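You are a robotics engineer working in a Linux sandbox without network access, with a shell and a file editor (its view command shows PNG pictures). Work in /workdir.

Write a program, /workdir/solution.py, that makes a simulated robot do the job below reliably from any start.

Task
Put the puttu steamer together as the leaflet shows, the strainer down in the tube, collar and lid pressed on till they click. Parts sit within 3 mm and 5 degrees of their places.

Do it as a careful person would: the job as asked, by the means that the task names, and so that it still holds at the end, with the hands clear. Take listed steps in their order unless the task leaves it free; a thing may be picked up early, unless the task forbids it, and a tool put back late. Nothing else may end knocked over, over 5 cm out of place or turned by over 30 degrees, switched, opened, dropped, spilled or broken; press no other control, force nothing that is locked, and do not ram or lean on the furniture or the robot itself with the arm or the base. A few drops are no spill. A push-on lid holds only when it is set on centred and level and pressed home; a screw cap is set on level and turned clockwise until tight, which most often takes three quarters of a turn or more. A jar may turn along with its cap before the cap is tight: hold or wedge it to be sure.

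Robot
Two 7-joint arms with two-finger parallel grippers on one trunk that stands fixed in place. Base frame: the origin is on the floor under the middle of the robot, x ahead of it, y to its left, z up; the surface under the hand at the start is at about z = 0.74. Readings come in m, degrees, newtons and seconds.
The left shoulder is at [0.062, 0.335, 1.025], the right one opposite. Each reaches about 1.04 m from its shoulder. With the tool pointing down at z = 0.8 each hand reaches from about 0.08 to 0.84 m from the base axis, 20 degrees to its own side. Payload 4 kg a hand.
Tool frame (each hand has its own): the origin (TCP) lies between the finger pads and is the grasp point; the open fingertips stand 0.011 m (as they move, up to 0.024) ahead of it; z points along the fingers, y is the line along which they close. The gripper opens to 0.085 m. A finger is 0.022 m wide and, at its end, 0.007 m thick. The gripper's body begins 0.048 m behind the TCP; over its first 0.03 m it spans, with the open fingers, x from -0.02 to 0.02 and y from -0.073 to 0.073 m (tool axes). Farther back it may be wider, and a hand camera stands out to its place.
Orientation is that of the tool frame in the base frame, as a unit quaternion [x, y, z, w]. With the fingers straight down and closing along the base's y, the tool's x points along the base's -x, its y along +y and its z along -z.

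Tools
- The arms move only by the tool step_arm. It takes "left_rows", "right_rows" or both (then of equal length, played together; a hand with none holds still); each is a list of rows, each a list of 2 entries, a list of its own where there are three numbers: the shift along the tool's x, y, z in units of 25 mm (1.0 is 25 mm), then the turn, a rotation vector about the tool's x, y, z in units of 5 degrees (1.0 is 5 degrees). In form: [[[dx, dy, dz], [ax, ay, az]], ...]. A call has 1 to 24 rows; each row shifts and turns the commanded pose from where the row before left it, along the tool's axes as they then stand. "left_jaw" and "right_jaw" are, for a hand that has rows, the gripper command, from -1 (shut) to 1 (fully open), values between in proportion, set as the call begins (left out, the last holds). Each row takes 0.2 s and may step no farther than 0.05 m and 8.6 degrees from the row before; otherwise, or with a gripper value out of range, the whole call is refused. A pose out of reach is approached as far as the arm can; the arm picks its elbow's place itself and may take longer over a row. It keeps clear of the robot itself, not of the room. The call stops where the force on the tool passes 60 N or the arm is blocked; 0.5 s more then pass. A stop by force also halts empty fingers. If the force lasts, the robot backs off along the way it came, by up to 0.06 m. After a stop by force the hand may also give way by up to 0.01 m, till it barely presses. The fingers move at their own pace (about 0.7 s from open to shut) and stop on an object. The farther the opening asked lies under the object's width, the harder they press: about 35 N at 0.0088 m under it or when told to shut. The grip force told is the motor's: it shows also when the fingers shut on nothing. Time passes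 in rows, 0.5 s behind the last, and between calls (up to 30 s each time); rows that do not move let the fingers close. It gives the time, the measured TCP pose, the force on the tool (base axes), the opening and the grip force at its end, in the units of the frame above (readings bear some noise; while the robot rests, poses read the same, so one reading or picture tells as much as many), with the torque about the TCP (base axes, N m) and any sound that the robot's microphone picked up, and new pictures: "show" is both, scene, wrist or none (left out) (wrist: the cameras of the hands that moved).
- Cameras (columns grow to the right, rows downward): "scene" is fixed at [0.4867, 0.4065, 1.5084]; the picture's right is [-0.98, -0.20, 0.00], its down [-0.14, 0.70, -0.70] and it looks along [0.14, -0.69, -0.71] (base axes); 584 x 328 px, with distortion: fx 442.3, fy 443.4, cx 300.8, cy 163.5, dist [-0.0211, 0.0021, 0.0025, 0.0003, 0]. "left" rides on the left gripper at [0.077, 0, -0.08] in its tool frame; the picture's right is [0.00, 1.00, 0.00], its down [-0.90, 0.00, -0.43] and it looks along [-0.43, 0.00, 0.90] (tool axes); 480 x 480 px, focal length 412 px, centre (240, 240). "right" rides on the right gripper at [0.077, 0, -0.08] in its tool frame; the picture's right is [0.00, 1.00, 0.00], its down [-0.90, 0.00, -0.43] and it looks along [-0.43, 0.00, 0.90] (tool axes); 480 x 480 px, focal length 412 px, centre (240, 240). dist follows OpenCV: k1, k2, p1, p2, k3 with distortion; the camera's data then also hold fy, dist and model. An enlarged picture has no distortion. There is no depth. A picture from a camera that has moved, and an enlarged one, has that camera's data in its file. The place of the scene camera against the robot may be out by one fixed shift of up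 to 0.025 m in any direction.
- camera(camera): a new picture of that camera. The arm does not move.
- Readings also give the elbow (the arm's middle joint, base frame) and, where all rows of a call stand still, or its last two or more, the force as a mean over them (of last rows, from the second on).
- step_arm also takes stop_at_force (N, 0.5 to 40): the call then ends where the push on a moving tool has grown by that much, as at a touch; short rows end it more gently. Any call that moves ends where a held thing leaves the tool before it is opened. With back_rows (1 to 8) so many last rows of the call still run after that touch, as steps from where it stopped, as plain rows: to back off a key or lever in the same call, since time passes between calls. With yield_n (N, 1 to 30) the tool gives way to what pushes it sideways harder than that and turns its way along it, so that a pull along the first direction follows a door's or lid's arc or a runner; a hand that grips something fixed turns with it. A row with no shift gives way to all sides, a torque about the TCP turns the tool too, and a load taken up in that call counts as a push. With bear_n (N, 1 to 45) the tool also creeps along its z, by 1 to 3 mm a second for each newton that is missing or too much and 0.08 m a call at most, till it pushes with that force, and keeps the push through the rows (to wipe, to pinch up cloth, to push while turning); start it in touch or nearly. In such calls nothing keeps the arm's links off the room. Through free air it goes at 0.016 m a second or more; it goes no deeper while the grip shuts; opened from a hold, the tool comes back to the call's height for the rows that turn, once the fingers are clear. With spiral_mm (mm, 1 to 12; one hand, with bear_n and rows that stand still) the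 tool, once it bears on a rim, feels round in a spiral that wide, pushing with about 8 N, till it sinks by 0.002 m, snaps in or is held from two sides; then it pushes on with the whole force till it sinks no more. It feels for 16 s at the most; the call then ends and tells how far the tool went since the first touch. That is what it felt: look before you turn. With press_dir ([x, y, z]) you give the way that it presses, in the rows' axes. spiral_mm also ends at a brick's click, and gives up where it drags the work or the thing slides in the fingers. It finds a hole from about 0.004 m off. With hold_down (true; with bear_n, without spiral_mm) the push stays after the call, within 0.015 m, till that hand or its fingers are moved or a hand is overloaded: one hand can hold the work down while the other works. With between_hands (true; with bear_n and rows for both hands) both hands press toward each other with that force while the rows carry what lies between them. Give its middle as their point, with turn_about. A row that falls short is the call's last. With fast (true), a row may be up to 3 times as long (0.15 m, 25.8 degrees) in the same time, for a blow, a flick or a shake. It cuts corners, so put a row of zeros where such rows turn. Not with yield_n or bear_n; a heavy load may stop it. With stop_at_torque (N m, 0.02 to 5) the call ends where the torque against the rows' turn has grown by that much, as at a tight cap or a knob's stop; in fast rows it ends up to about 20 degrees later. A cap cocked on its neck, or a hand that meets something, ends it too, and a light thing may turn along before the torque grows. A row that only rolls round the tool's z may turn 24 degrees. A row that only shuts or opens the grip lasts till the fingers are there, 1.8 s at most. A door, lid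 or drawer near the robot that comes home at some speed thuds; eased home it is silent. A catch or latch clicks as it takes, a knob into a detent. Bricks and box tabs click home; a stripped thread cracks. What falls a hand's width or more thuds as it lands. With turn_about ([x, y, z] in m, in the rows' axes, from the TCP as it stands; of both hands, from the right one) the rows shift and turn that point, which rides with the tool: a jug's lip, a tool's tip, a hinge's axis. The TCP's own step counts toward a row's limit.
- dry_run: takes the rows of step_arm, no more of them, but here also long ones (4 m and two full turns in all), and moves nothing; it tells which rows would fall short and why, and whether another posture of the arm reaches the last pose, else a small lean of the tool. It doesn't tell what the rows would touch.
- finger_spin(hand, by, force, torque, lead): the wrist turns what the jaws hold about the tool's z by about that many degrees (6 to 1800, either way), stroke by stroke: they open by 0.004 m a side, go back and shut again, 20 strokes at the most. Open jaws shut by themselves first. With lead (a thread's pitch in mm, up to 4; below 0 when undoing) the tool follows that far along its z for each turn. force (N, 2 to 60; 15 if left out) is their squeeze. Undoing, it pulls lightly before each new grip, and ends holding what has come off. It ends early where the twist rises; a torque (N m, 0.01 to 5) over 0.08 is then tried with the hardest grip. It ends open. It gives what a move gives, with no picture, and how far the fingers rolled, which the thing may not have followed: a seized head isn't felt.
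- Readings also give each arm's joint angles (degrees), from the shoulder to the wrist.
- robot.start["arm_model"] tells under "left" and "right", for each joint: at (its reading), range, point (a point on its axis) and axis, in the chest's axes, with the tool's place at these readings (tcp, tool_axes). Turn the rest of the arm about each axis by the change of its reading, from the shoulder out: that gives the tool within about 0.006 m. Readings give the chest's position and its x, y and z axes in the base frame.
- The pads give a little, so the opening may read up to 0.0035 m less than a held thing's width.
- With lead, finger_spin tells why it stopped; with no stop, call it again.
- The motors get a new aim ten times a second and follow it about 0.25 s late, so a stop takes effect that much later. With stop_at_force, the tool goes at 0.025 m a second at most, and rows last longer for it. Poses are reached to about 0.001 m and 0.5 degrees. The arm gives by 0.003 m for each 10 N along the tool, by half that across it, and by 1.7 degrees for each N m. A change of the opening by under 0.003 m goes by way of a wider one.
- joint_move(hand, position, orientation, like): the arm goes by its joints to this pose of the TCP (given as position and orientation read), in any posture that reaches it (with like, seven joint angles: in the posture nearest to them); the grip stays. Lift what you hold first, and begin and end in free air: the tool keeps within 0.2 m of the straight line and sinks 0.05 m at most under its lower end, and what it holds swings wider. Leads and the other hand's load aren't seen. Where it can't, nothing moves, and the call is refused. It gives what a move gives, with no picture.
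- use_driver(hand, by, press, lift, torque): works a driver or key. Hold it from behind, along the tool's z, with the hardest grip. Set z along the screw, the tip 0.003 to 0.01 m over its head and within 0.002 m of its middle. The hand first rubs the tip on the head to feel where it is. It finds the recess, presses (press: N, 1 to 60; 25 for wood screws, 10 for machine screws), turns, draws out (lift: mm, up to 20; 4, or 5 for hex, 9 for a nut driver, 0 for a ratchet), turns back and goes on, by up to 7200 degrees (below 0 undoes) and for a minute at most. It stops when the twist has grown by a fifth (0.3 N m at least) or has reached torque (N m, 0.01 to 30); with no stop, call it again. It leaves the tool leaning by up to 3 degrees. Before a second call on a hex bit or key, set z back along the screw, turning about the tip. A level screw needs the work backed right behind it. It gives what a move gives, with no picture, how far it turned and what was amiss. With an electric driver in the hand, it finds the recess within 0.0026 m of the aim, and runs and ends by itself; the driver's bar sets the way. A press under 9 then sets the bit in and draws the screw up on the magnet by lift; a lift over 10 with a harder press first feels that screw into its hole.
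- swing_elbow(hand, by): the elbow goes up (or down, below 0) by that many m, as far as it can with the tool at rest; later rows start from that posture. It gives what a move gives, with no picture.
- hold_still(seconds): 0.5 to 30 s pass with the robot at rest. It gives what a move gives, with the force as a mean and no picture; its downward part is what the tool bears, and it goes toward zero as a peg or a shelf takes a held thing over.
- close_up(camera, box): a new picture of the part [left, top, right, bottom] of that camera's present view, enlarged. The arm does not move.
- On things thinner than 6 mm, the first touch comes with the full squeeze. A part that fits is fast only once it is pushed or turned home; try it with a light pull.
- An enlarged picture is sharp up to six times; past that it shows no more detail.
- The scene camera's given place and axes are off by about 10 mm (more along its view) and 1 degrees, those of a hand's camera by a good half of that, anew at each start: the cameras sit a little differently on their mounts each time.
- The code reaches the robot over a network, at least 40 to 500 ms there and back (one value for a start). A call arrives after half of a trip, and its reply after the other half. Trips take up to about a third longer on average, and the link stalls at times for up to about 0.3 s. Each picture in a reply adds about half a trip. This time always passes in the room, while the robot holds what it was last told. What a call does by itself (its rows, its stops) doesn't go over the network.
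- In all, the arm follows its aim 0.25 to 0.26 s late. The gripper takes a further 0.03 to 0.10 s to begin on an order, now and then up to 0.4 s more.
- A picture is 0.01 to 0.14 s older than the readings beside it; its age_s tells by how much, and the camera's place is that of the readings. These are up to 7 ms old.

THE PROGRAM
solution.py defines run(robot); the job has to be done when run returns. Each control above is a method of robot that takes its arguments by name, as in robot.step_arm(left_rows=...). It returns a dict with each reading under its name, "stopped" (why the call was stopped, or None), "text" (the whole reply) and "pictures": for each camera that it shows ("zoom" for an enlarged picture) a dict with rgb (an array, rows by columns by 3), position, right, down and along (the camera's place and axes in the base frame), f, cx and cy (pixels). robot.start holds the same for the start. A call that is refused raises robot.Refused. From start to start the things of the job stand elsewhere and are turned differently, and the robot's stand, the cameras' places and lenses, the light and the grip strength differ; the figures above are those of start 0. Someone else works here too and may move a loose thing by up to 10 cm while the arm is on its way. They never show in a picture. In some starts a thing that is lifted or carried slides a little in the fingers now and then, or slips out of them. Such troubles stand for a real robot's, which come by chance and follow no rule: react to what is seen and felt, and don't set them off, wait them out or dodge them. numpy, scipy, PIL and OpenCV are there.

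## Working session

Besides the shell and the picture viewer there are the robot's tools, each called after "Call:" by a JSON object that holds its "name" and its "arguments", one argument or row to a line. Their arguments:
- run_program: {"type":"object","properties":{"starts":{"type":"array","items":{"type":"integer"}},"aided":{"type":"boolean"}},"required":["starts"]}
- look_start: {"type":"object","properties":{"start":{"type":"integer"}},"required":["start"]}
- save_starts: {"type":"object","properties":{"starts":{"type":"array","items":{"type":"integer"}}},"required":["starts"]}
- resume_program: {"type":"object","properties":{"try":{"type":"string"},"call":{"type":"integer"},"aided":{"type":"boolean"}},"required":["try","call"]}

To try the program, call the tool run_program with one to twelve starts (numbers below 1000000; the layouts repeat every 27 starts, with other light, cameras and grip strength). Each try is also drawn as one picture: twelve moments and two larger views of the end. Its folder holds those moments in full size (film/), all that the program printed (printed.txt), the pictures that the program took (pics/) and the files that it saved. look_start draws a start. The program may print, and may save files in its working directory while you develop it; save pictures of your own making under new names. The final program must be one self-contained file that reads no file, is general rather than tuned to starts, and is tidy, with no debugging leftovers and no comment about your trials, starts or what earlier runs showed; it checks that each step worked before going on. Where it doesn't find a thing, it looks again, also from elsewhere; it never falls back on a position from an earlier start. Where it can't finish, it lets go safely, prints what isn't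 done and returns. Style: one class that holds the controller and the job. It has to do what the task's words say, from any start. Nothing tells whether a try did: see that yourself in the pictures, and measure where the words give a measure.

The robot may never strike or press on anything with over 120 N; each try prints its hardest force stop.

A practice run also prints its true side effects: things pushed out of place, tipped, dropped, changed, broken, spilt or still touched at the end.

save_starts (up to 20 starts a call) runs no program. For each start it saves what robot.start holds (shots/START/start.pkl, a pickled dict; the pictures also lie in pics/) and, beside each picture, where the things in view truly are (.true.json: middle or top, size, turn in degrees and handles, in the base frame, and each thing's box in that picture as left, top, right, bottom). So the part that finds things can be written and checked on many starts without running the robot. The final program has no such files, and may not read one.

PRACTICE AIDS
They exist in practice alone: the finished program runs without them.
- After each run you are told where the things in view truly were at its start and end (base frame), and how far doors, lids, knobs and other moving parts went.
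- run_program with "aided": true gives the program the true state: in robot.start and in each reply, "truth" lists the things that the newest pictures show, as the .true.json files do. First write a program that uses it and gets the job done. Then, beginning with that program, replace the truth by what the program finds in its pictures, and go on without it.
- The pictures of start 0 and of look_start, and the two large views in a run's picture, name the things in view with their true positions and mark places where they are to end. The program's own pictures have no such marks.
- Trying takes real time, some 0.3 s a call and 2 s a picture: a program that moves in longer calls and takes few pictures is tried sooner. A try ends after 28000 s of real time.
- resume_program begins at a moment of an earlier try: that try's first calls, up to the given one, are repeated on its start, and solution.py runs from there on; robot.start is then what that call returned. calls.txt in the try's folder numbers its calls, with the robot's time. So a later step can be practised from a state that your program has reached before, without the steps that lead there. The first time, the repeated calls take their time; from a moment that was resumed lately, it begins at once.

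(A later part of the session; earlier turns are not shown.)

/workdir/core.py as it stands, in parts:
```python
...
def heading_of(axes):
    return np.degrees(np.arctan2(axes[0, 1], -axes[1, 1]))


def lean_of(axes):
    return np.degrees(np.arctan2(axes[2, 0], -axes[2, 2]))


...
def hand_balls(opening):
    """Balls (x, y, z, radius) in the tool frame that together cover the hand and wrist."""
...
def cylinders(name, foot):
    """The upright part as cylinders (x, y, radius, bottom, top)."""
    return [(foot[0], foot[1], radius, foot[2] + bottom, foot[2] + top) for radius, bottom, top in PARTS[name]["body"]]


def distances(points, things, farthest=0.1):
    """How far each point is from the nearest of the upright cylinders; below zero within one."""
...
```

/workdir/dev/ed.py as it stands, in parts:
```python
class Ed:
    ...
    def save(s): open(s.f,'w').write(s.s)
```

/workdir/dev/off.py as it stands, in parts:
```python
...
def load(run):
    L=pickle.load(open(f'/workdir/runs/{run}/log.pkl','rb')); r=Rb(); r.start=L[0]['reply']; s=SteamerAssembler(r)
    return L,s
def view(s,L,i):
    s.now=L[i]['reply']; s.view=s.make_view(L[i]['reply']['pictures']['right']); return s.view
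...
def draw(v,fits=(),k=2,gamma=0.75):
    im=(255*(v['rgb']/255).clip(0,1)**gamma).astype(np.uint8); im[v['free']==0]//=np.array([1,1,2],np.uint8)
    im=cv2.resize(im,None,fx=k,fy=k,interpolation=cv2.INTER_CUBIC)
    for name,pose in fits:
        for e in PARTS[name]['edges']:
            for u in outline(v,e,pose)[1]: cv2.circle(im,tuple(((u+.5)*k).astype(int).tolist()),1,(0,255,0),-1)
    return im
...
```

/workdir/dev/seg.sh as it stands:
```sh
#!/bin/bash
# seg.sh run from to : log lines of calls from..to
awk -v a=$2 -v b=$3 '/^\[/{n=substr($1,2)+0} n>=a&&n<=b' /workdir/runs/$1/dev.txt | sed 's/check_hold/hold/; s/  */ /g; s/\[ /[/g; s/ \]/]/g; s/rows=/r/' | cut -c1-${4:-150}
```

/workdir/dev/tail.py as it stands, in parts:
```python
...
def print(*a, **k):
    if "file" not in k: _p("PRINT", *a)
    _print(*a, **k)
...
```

```bash
cd /workdir && dev/seg.sh 021_start26 266 292 175 | grep -v "route\|travel"
```

```text
[266] t=1083.2 r10 p=[393. 48.5 846.4] F=[-0.3 0.1 0.] w=65.7 
 plan_landing [385.3 5.4 770.5] heading -15 lean 60 tilt 38 
[267] t=1090.8 r16 p=[385.2 6.3 811.7] F=[0.8 -0.6 -1.6] w=65.7 
[268] t=1094.8 r17 saf=2 p=[385.6 6.1 770.5] F=[0.5 0.2 -0.3] w=65.7 STOP touch 16
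[269] t=1096.4 r3 jaw=1.0 p=[385.5 6.1 770.7] F=[-0.5 -0.1 1.] w=85.2 
[270] t=1098.4 r7 p=[384.8 6.7 841.4] F=[0.7 0.6 -0.1] w=85.2 
 plan lid heading 0 lean 10 slant 0 set 14 (2.4s)
[271] t=1104.0 r12 jaw=0.18 p=[386. 6. 875.4] F=[0.1 -0.4 0.2] w=50.5 
 locate lid off 14.1 foot [374.3 3.9 739.5] tilt 0.0 | err [-0.7 -1.1 0.] tt 0 
 plan lid heading 0 lean 10 slant 0 set 14 (2.4s)
[272] t=1108.7 r6 jaw=0.18 p=[371.7 4.4 874.4] F=[-0.2 -0.5 0.1] w=50.5 
 locate lid off 0.5 foot [374.7 4.1 739.5] tilt 0.0 | err [-0.3 -0.9 0.] tt 0 
[273] t=1110.8 r4 p=[371.2 4.6 817.] F=[-1. -0.5 0.6] w=50.5 
 locate lid off 0.3 foot [374.4 4.1 739.5] tilt 0.0 | err [-0.6 -0.9 0.] tt 0 
[274] t=1114.0 r9 saf=4 p=[372.2 5.4 789.2] F=[-0.2 -0.2 -0.3] w=50.5 
 locate lid off 0.1 foot [374.4 4.2 739.5] tilt 0.0 | err [-0.6 -0.8 0.] tt 0 
[275] t=1116.4 r3 jaw=-1.0 p=[372.3 5.6 789.6] F=[-0.3 0.7 -0.3] w=22.9 
[276] t=1118.3 r6 p=[371.7 5.8 839.6] F=[-0.8 -0.5 -1.1] w=22.9 
 hold [-6.2 0.3 48.2] foot [373.8 4.9 789.3] tilt 1.7 | err [-0.7 -1.2 -1.2] tt 0 m [92 51] sh [54 57] 
[277] t=1122.6 r18 p=[519.8 -219.5 1110.6] F=[-0.7 0.3 -0.2] w=22.9 
 hold [-5.9 0.2 48.] foot [520.9 -220. 1060.4] tilt 0.2 | err [-0.2 -1. -0.1] tt 1 m [94 48] sh [54 57] 
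 locate tube off 17.1 foot [563.1 -197.5 844.] tilt 0.0 | err [-6.9 4.5 -3.5] tt 7 
[278] t=1125.2 r6 p=[503.1 -211.5 1108.3] F=[1.2 0.1 0.6] w=22.9 
 hold [-5.9 0.2 48.1] foot [504.2 -212.4 1058.3] tilt 0.2 | err [-0.8 -1.3 -0.2] tt 2 m [94 48] sh [54 57] 
 locate tube off 0.4 foot [563.1 -197.9 844.] tilt 0.0 | err [-6.9 4.1 -3.5] tt 7 
[279] t=1127.8 r6 p=[561.7 -197.4 1064.6] F=[0.4 -0.5 -0.2] w=22.9 
 hold [-6.1 0.2 48.2] foot [562.6 -197.7 1014.3] tilt 0.3 | err [-0.4 -0.8 -1.2] tt 2 m [93 47] sh [54 57] 
[280] t=1129.7 r4 p=[562. -197.5 1052.9] F=[0.2 0.1 0.5] w=22.9 
 hold [-6.2 0.2 48.3] foot [563.1 -198.2 1002.6] tilt 0.1 | err [-0.9 -1.1 -0.9] tt 2 m [89 48] sh [54 57] 
[281] t=1131.9 r11 saf=3 p=[563.1 -196.5 1040.3] F=[0.9 0.5 0.9] w=22.9 STOP touch 7 heard: pop
 hold [-6.1 0.2 48.3] foot [564.3 -197.7 990.1] tilt 0.6 | err [-0.8 -1.6 -0.4] tt 1 m [90 49] sh [54 57] 
[282] t=1135.2 r24 saf=14 p=[563.4 -199.5 1036.6] F=[0.9 -2.8 -0.1] w=22.9 STOP touch 13 heard: snap, snap
 hold [-3.8 1. 48.2] foot [567.1 -201.1 986.7] tilt 5.6 | err [-0.8 -0.6 -0.9] tt 4 m [85 42] sh [56 57] 
 lower_in lid short 1.7 
[283] t=1136.8 r3 jaw=-0.25 p=[562. -196.9 1037.1] F=[0.1 0.2 -0.6] w=32.4 
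[284] t=1138.4 r5 p=[561.4 -196.7 1082.1] F=[0. 0. 0.8] w=32.4 
 inspect lid d=[12.7 -9.1 0.2] tilt 0.7 foot [575.8 -207. 985.2] tilt 0.0 | err [-0.2 -1. -0.3] tt 0 clicks 1 m [79 16] sh [90 96] 
[285] t=1140.7 r6 jaw=0.18 p=[573.8 -207.3 1095.1] F=[0.3 0.4 -0.1] w=50.3 
[286] t=1144.9 r17 saf=4 p=[573.6 -207.4 1036.] F=[0.7 -0.1 -0.2] w=50.3 
[287] t=1146.7 r3 jaw=-1.0 p=[573.6 -207.2 1036.2] F=[-0.6 0.8 -0.4] w=22.7 
[288] t=1149.1 r9 p=[573.4 -206.8 1070.4] F=[0.2 0.6 -1.6] w=22.7 
PRINT the lid is not home
 plan_landing [397.3 1.8 788.8] heading 0 lean 10 tilt 0 (3.6s)
[289] t=1156.6 r17 p=[403.6 5.4 926.] F=[-0.8 -1. 0.7] w=22.7 STOP stopped in row 15 (right hand): the force on the tool passed its limit at 63 N (the readings are from after 
PRINT the arm was stopped in row 15 (right hand): the force on the tool passed its limit at 63 N (the readings are from after the stop); the commanded pose is now the measured
 plan_landing [397.3 1.8 788.8] heading 0 lean 10 tilt 0 (3.8s)
[290] t=1162.2 r8 p=[400.7 7.5 926.1] F=[0.5 -0.4 -0.7] w=22.7 STOP stopped in row 6 (right hand): the force on the tool passed its limit at 81 N (the readings are from after 
PRINT the arm was stopped in row 6 (right hand): the force on the tool passed its limit at 81 N (the readings are from after the stop); the commanded pose is now the measured 
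PRINT giving up on the lid
 plan_landing [397.3 1.8 788.8] heading 0 lean 10 tilt 0 (3.5s)
[291] t=1167.6 r8 p=[400.2 5.5 926.2] F=[0.3 -0.6 -1.7] w=22.7 STOP stopped in row 6 (right hand): the force on the tool passed its limit at 83 N (the readings are from after 
PRINT the arm was stopped in row 6 (right hand): the force on the tool passed its limit at 83 N (the readings are from after the stop); the commanded pose is now the measured 
[292] t=1171.8 r17 p=[459.7 -250.4 1130.6] F=[0. 0. -1.9] w=22.7 
PRINT not done: lid
END {'pot': ([0.616, -0.225, 0.795], 0), 'tube': ([0.472, -0.251, 1.023], 5), 'strainer': ([0.472, -0.251, 1.028], 5), 'collar': ([0.576, -0.206, 0.85], 0), 'lid': ([0.465, -0
```

```bash
cd /workdir && cat > dev/tr.py <<'EOF'
import sys,pickle,numpy as np
# truth changes of a part through a run: tr.py run part from to
L=pickle.load(open(f'/workdir/runs/{sys.argv[1]}/log.pkl','rb')); last=None
for i,l in enumerate(L):
    t=l['truth'].get(sys.argv[2])
    if t and int(sys.argv[3])<=i<=int(sys.argv[4]):
        k=np.r_[np.array(t['centre'])*500,t['tilt']/1.5]
        if last is None or abs(k-last).max()>1: print(i,t['t'],t['centre'],t['yaw'],t['tilt']); last=k
EOF
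python3 dev/tr.py 021_start26 tube 80 292;python3 dev/tr.py 021_start26 lid 140 270; dev/seg.sh 021_start26 164 164 170 | tail -4;  dev/seg.sh 021_start26 200 204 170 | tail -n +4; dev/seg.sh 021_start26 240 249 170 | tail -n +4
```

```text
80 330.2 [0.579, -0.203, 0.922] -171.0 0
242 990.5 [0.57, -0.201, 0.925] -167.0 7
282 1135.2 [0.572, -0.203, 0.924] -167.0 5
283 1136.8 [0.575, -0.203, 0.923] -168.0 3
284 1138.4 [0.576, -0.206, 0.922] -168.0 0
288 1149.1 [0.576, -0.206, 0.956] -168.0 0
289 1156.6 [0.407, 0.005, 0.818] 176.0 0
290 1162.2 [0.404, 0.005, 0.818] 176.0 1
292 1171.8 [0.472, -0.251, 1.023] 176.0 5
140 564.8 [0.64, -0.402, 0.759] -147.0 0
148 587.0 [0.64, -0.401, 0.809] -147.0 0
149 591.7 [0.623, -0.388, 0.941] -138.0 68
150 593.7 [0.642, -0.291, 0.76] 144.0 133
245 997.6 [0.644, -0.292, 0.83] 143.0 133
246 1007.2 [0.412, 0.017, 1.032] 65.0 129
247 1010.4 [0.399, 0.052, 0.803] 65.0 129
248 1014.5 [0.398, 0.051, 0.761] 65.0 130
249 1016.2 [0.397, 0.052, 0.76] 65.0 132
265 1080.6 [0.396, 0.049, 0.76] 69.0 133
266 1083.2 [0.396, 0.049, 0.831] 69.0 133
267 1090.8 [0.4, 0.003, 0.816] 85.0 39
268 1094.8 [0.4, 0.003, 0.775] 85.0 37
269 1096.4 [0.375, 0.005, 0.759] 89.0 0
 best_state lid 9 132608 [641.3 -293. 759.5] [64.5 133.] 0.62
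 search_counter lid yaw 64 clutter 847 foot [635.1 -305.9 772.8] tilt 133.0 | err [-0.7 -2. -0.5] tt 133 (26.9s)
PRINT there is no safe way to take the lid
 route [550 -360 1100] [563 -282 1100] [576 -205 1100] [576 -205 1093] 
 search_counter lid yaw 63 clutter 857 foot [634.8 -305.7 772.8] tilt 133.0 | err [-0.7 -2. -0.5] tt 133 (13.6s)
 plan_lift lid [636.6 -303.6 772.] heading 78 lean 15 back [-0.1 -0.3 1.] (2.1s)
 route [550 -360 1101] [591 -343 1101] [632 -325 1101] [632 -325 854] 
[201] t=820.0 r24 jaw=1.0 p=[631.5 -324.4 855.8] F=[1.1 -0.5 -0.2] w=85.3 
 travel q=[7. 46. 27. 79. -39. 64. 110.] elbow y -0.2976 
 best_state lid 1 1 [643.2 -292.4 759.5] [60.7 133.] 0.48
[202] t=822.1 r6 p=[636.7 -310.6 802.6] F=[0.2 0.2 -0.2] w=85.3 
[203] t=824.2 r10 saf=4 p=[637.7 -305.8 788.1] F=[-0.7 0.3 2.2] w=85.3 STOP touch 7 
[204] t=826.7 r9 p=[634.6 -323.7 854.9] F=[-0.3 -0.1 -0.9] w=85.3 
PRINT the fallen lid could not be gripped
 route [635 -325 1093] [605 -265 1093] [576 -205 1093] [576 -205 1093] 
 search_counter lid yaw 64 clutter 842 foot [635. -305.8 772.8] tilt 133.0 | err [-0.7 -2. -0.5] tt 133 (17.8s)
 plan_lift lid [636.6 -304.5 772.5] heading 79 lean 20 back [0. 0. 1.] (3.9s)
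 route [549 -359 1099] [593 -332 1099] [637 -304 1099] [637 -304 857] 
[241] t=988.4 r24 jaw=1.0 p=[635.5 -304.9 859.7] F=[-0.7 0. 0.5] w=85.4 
 travel q=[7. 47. 28. 79. -44. 66. 113.] elbow y -0.3004 
 best_state lid 1 1 [642.6 -292.4 759.5] [62.2 133.] 0.55
[242] t=990.5 r6 p=[636.8 -303.2 803.5] F=[0. 0.2 0.3] w=85.4 
[243] t=993.4 r10 saf=4 p=[638.7 -301.7 775.] F=[0.1 0.3 0.] w=85.4 
[244] t=995.1 r3 jaw=-1.0 p=[638.9 -301.8 775.5] F=[0.1 -0.2 2.7] w=67.1 
[245] t=997.6 r9 p=[638.8 -302.1 845.5] F=[-0.5 0.1 0.] w=67.1 
 plan_landing None 
 plan_landing [387.8 54. 775.] heading 0 lean 25 tilt 128 (1.8s)
 route [639 -303 1044] [500 -250 1044] [388 54 1044] [388 54 815] (1.1s)
[246] t=1007.2 r24 p=[399.8 19.7 1046.8] F=[0.6 -0.1 -0.3] w=67.1 
[247] t=1010.4 r9 p=[387. 54.3 817.8] F=[1.1 -0.2 0.2] w=67.1 
 travel q=[94. 45. 47. 110. -26. 24. -37.] elbow y -0.0293 (1.2s)
[248] t=1014.5 r18 saf=2 p=[386.2 53.6 776.1] F=[0.5 0.2 0.] w=67.1 STOP touch 16
[249] t=1016.2 r3 jaw=1.0 p=[386.3 53.7 776.1] F=[0. 0.3 0.] w=85.1 
```

```bash
cd /workdir && dev/seg.sh 021_start21 33 38 170;  dev/seg.sh 021_start21 69 75 170 | tail -n +3; dev/seg.sh 021_start21 86 93 170 | tail -n +3; python3 dev/tr.py 021_start21 tube 30 110
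```

```text
[33] t=125.8 r4 p=[424.3 -111.4 927.] F=[0.8 -0.4 0.] w=80.1 
 locate tube off 0.1 foot [427.5 -110.7 739.8] tilt 0.0 | err [0.5 0.3 0.3] tt 0 
[34] t=129.5 r12 saf=4 p=[424.4 -110.8 887.4] F=[0.5 -0.1 0.4] w=80.1 
 locate tube off 0.2 foot [427.4 -110.5 739.8] tilt 0.0 | err [0.4 0.5 0.3] tt 0 
[35] t=131.9 r3 jaw=-1.0 p=[424.4 -110.7 887.4] F=[0.5 0. 0.4] w=57.1 
[36] t=133.7 r6 p=[424. -112.3 937.7] F=[0.1 -0.2 -2.1] w=57.1 
 hold [-22.4 0.4 145.] foot [427.3 -112.5 790.] tilt 0.0 | err [0.3 -0.5 -0.5] tt 0 m [93 86] sh [37 45] 
 route [425 -113 937] [431 -133 937] [438 -153 937] [438 -153 926] 
 route [425 -113 937] [431 -133 937] [438 -153 937] [438 -153 926] 
[37] t=136.0 r8 p=[437.6 -152.4 928.4] F=[-0.4 -0.4 0.5] w=0.0 STOP stopped in row 8 (right hand): the held thing left the tool; the commanded pose is now the measured on
PRINT the tube slipped out of the fingers
 route [438 -152 1053] [515 -176 1053] [593 -200 1053] [593 -200 1053] 
[38] t=139.4 r13 jaw=0.88 p=[592. -203.4 1055.8] F=[0.1 -0.1 -0.3] w=80.0 
 travel q=[42. 31. 51. 74. -27. 77. 20.] elbow y -0.1885 
 inspect tube None clicks 0 m [18 13] sh [100 100] 
 route [593 -203 1100] [546 -227 1100] [500 -250 1100] [500 -250 1100] 
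 best_state tube 9 128464 [406.8 -147.3 768.8] [15.8 90.] 0.40
 search_counter tube yaw 16 clutter 739 foot [332.2 -168.4 768.8] tilt 90.0 | err [0.8 -0.3 -0.2] tt 90 (36.2s)
 plan_lift tube [395.1 -150.6 774.5] heading 16 lean -30 back [0. 0. 1.] (2.7s)
 route [549 -361 1101] [472 -256 1101] [395 -151 980] [395 -151 859] 
[70] t=297.0 r17 jaw=0.93 p=[396.7 -150. 860.1] F=[-0.2 0.6 -0.7] w=82.4 
 travel q=[48. 49. 41. 87. -26. 87. 16.] elbow y -0.0964 
 best_state tube 1 1 [407.5 -146.1 768.8] [16.5 90.] 0.36
[71] t=299.0 r6 p=[395.4 -148. 806.8] F=[-0.6 0.1 -0.9] w=82.4 
[72] t=301.7 r10 saf=4 p=[395.6 -149.4 774.7] F=[0.2 -0.7 -1.3] w=82.4 
[73] t=303.4 r3 jaw=-1.0 p=[395.6 -149.4 775.] F=[0.4 -0.3 0.7] w=57.7 
[74] t=306.4 r9 p=[396.4 -149.3 846.3] F=[0. 0.7 -0.1] w=0.1 STOP stopped in row 9 (right hand): the held thing left the tool; the commanded pose is now the measured one
PRINT the tube slipped out of the fingers
 route [397 -149 1053] [495 -175 1053] [593 -200 1053] [593 -200 1053] 
[75] t=310.1 r15 jaw=0.88 p=[593.7 -199.1 1055.9] F=[0.1 -0.9 -1.5] w=81.1 
 travel q=[41. 30. 48. 73. -25. 76. 19.] elbow y -0.1939 
 inspect tube None clicks 0 m [22 -8] sh [100 100] 
 route [594 -199 1100] [547 -225 1100] [500 -250 1100] [500 -250 1100] 
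 best_state tube 9 128464 [396.3 -171.8 768.8] [12.7 90.] 0.43
 search_counter tube yaw 13 clutter 739 foot [320.7 -188.9 768.8] tilt 90.0 | err [0.3 0.2 -0.2] tt 90 (39.4s)
 plan_lift tube [384.4 -174.5 774.5] heading 13 lean -30 back [0. 0. 1.] (1.9s)
 route [552 -360 1102] [468 -267 1102] [384 -174 981] [384 -174 859] 
[87] t=375.7 r17 jaw=0.93 p=[386. -176.1 858.9] F=[-0.6 -0.3 -0.7] w=82.3 
 travel q=[46. 47. 42. 92. -26. 84. 17.] elbow y -0.1111 
 best_state tube 1 1 [397.6 -170.6 768.8] [13.4 90.] 0.36
[88] t=377.8 r6 p=[382.8 -174.4 805.2] F=[-0.1 -0.1 0.1] w=82.3 
[89] t=380.5 r10 saf=4 p=[386.2 -173.4 774.7] F=[0. -1.2 0.6] w=82.3 
[90] t=382.2 r3 jaw=-1.0 p=[386.2 -173.3 774.9] F=[-0.6 -0.6 -0.1] w=57.0 
[91] t=384.6 r9 p=[387.9 -172.7 845.1] F=[0.1 0.2 -1.2] w=57.0 
 plan_landing [397.4 -294. 806.4] heading -60 lean 60 tilt 1 (1.3s)
 route [388 -173 846] [393 -234 846] [397 -294 846] [397 -294 846] 
[92] t=389.3 r18 p=[395.2 -270.5 848.3] F=[-0.3 -0.4 0.] w=0.0 STOP stopped in row 14 (right hand): the held thing left the tool; the commanded pose is now the measured o
PRINT the tube slipped out of the fingers
 route [396 -271 1053] [494 -235 1053] [593 -200 1053] [593 -200 1053] 
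[93] t=395.3 r19 jaw=0.88 p=[593.1 -200.7 1052.9] F=[-0.2 -0.6 -0.9] w=80.8 
 travel q=[32. 27. 31. 73. -16. 74. 13.] elbow y -0.2297 
 inspect tube None clicks 0 m [16 4] sh [100 100] 
 route [594 -201 1100] [547 -225 1100] [500 -250 1100] [500 -250 1100] 
30 116.5 [0.427, -0.111, 0.817] -121.0 0
36 133.7 [0.427, -0.112, 0.868] -121.0 0
37 136.0 [0.332, -0.206, 0.769] -49.0 90
54 215.9 [0.329, -0.206, 0.838] -47.0 90
55 222.3 [0.406, -0.149, 0.811] 105.0 90
56 226.3 [0.406, -0.146, 0.769] 106.0 90
74 306.4 [0.396, -0.171, 0.769] 103.0 90
91 384.6 [0.397, -0.171, 0.839] 103.0 90
92 389.3 [0.408, -0.38, 0.769] -109.0 90
93 395.3 [0.384, -0.449, 0.769] 71.0 90
```

```bash
cd /workdir && python3 - <<'EOF'
import pickle
L=pickle.load(open('runs/021_start26/log.pkl','rb'))
for i in list(range(199,206))+list(range(236,247)):
    t=L[i]['truth']['tube']; print(i,L[i]['reply']['t'],t['t'],t['centre'],t['tilt'],L[i]['reply'].get('right_force'),L[i]['reply'].get('right_moment'))
EOF
ls runs/021_start26/film | head -20; dev/seg.sh 021_start26 45 46 170 | tail -n +4;  dev/seg.sh 021_start25 209 210 170 | tail -n +4; dev/seg.sh 021_start25 226 229 170;
```

```text
199 797.3 797.3 [0.579, -0.203, 0.922] 0 [0.4, -0.1, -0.5] [0.02, 0.0, -0.03]
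200 800.5 800.5 [0.579, -0.203, 0.922] 0 [0.0, 0.0, -0.3] [-0.01, 0.04, 0.0]
201 820.0 820.0 [0.579, -0.203, 0.922] 0 [1.1, -0.5, -0.2] [-0.01, 0.01, -0.02]
202 822.1 822.1 [0.579, -0.203, 0.922] 0 [0.2, 0.2, -0.2] [0.0, 0.0, 0.04]
203 824.2 824.2 [0.578, -0.204, 0.922] 0 [-0.7, 0.3, 2.2] [0.0, -0.1, 0.01]
204 826.7 826.7 [0.578, -0.204, 0.922] 0 [-0.3, -0.1, -0.9] [0.0, 0.0, 0.01]
205 831.1 831.1 [0.578, -0.204, 0.922] 0 [0.9, -0.1, 0.2] [0.0, -0.02, 0.0]
236 949.9 949.9 [0.578, -0.204, 0.922] 0 [-0.3, 0.5, 0.5] [-0.01, -0.02, 0.0]
237 953.2 953.2 [0.578, -0.204, 0.922] 0 [0.0, -0.2, 0.1] [0.03, -0.03, -0.03]
238 956.4 956.4 [0.578, -0.204, 0.922] 0 [-0.1, 0.5, -0.7] [0.01, -0.01, 0.0]
239 959.2 959.2 [0.578, -0.204, 0.922] 0 [-0.3, 0.2, 0.1] [0.01, 0.0, 0.01]
240 962.4 962.4 [0.578, -0.204, 0.922] 0 [-0.1, 0.0, -0.1] [0.0, 0.03, -0.02]
241 988.4 988.4 [0.578, -0.204, 0.922] 0 [-0.7, 0.0, 0.5] [-0.01, -0.02, 0.02]
242 990.5 990.5 [0.57, -0.201, 0.925] 7 [0.0, 0.2, 0.3] [0.01, -0.04, 0.01]
243 993.4 993.4 [0.57, -0.201, 0.925] 7 [0.1, 0.3, 0.0] [0.01, 0.0, 0.0]
244 995.1 995.1 [0.57, -0.201, 0.925] 7 [0.1, -0.2, 2.7] [-0.01, 0.0, -0.02]
245 997.6 997.6 [0.57, -0.202, 0.925] 7 [-0.5, 0.1, 0.0] [-0.06, -0.01, 0.02]
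246 1007.2 1007.2 [0.57, -0.202, 0.925] 7 [0.6, -0.1, -0.3] [0.03, -0.02, -0.02]
00_0s.png
01_39s.png
02_97s.png
03_128s.png
04_163s.png
05_272s.png
06_356s.png
07_470s.png
08_595s.png
09_768s.png
10_988s.png
11_1172s.png
 search_counter tube yaw 357 clutter 869 foot [457.6 23.5 768.5] tilt 90.0 | err [-19. 0.5 -0.5] tt 90 (35.5s)
 plan_lift tube [516.6 20.5 772.1] heading -3 lean 5 back [0. 0. 1.] (2.1s)
 route [550 -359 1101] [533 -169 1101] [517 20 1101] [517 20 857] 
[46] t=200.8 r20 jaw=0.93 p=[514.7 21.5 861.] F=[-0.4 0.6 0.4] w=81.8 
 travel q=[64. 49. 46. 80. -35. 62. -17.] elbow y -0.0475 
 best_state tube 1 1 [548.8 18.2 768.5] [357.9 90.] 0.23
PRINT the tube does not lie where it was seen
 route [515 21 1052] [546 -92 1052] [577 -205 1052] [577 -205 1052] 
 search_counter lid yaw 283 clutter 675 foot [395. 70.4 773.4] tilt 133.0 | err [-1.9 1.5 0.1] tt 132 (12.0s)
 plan_lift lid [397.6 58.7 772.9] heading -77 lean -45 back [0. 0. 1.] (2.6s)
 route [550 -360 1100] [474 -150 1100] [398 59 1100] [398 59 858] 
[210] t=842.6 r22 jaw=1.0 p=[396.2 59.9 861.4] F=[0. 0.3 0.4] w=85.0 
 travel q=[56. 47. 48. 112. -87. 78. -36.] elbow y -0.0736 
 best_state lid 1 1 [404.4 55.9 760.1] [286.4 133.] 0.29
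PRINT the lid does not lie where it was seen
 route [396 60 1094] [498 -50 1094] [599 -161 1094] [599 -161 1094] 
[226] t=908.5 r3 jaw=-1.0 p=[399.9 57.8 774.6] F=[0.7 -0.4 -0.2] w=64.7 
[227] t=911.1 r9 p=[399.6 57.4 844.7] F=[0. -1.1 -0.4] w=64.7 
 plan_landing [387.2 54.2 768.7] heading 0 lean 55 tilt 33 
 route [400 58 844] [394 56 844] [387 54 844] [387 54 809] 
[228] t=920.5 r20 p=[389.5 54.7 845.5] F=[-0.1 -0.6 -0.7] w=64.7 right hand out of reach, approached as far as the arm can: row 15 (row 15: the arm would meet the robot's
PRINT the arm fell short
 plan_landing [387.2 54.2 768.7] heading 0 lean 55 tilt 33 
 route [390 55 844] [389 55 844] [387 54 844] [387 54 809] 
[229] t=924.4 r8 p=[387.3 53.3 810.6] F=[-0.5 0.4 -0.1] w=64.7 
 travel q=[93. 51. 20. 118. 88. 39. -165.] elbow y -0.0017 
```

```bash
cd /workdir && python3 - <<'EOF'
from PIL import Image
import glob
a=Image.open('runs/021_start26/film/10_988s.png'); print(a.size)
ims=[a]+[Image.open(f) for f in sorted(glob.glob('runs/021_start26/film/*.png'))[1:10:2]]
W,H=a.size
M=Image.new('RGB',(W*2,H*3))
for i,im in enumerate(ims): M.paste(im,((i%2)*W,(i//2)*H))
M.save('dev/v.png')
EOF
```

```text
(640, 400)
```

View /workdir/dev/v.png

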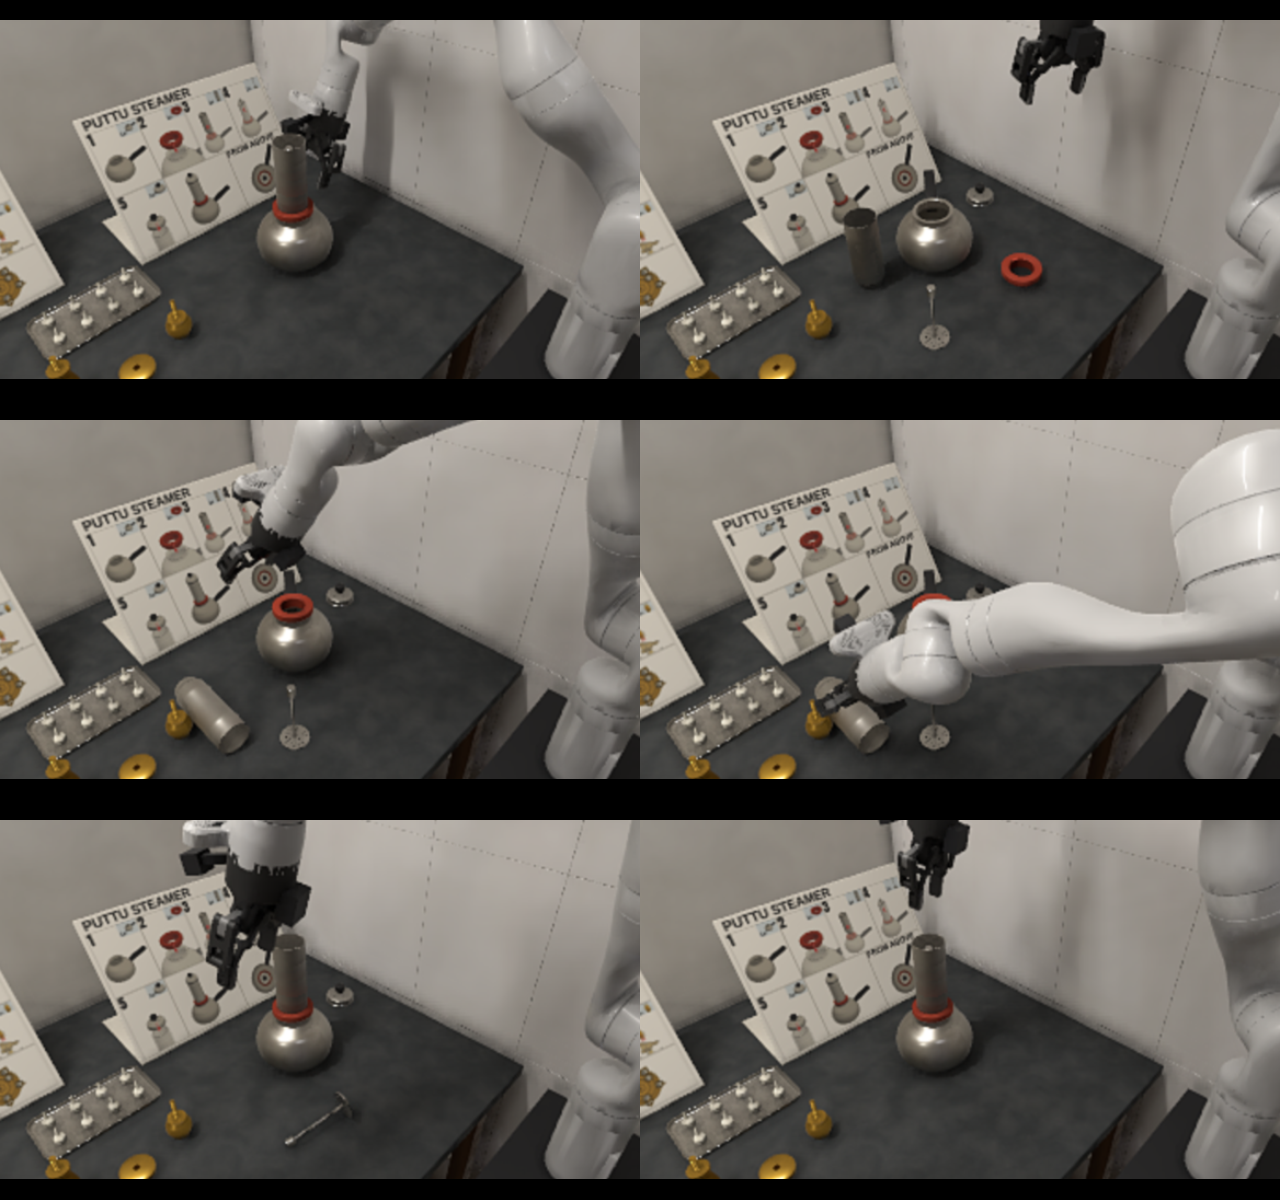

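```bash
cd /workdir/dev && cat > t29.py <<'EOF'
from off import *
L,s=load('021_start26')
ims=[]
for i in (201,202,203,241,242,243):
    v=view(s,L,i); p,a=v['hand']; B=hand_balls(0.085); C=p+B[:,:3]@a.T
    g=distances(C,np.array(cylinders('tube',np.array([0.578,-0.204,0.8445]))))-B[:,3]
    print(i,p*1000,round(heading_of(a)),round(lean_of(a)),g.min().round(3),B[g.argmin()], (a.T@(np.array([0.578,-0.204,1.0])-p))*1000)
    ims.append(draw(v,k=1))
save(ims,3)
EOF
python3 t29.py
```

```text
201 [ 631.57 -325.16  854.27] 78 15 0.042 [ 0.08  0.   -0.09  0.02] [ 141.51  -77.71 -112.8 ]
202 [ 636.48 -311.37  801.17] 78 15 0.034 [ 0.06 -0.03 -0.14  0.03] [ 141.37  -79.5  -167.85]
203 [ 637.53 -306.38  786.49] 78 15 0.029 [ 0.06 -0.03 -0.14  0.03] [ 140.21  -77.26 -184.35]
241 [ 635.75 -305.81  857.85] 79 20 0.036 [ 0.08  0.   -0.09  0.02] [ 131.75  -76.83 -103.18]
242 [ 636.69 -303.86  801.67] 79 20 0.036 [ 0.08  0.   -0.09  0.02] [ 149.    -77.32 -156.75]
243 [ 638.44 -302.35  773.47] 79 20 0.036 [ 0.08  0.   -0.09  0.02] [ 156.91  -78.86 -183.85]
```

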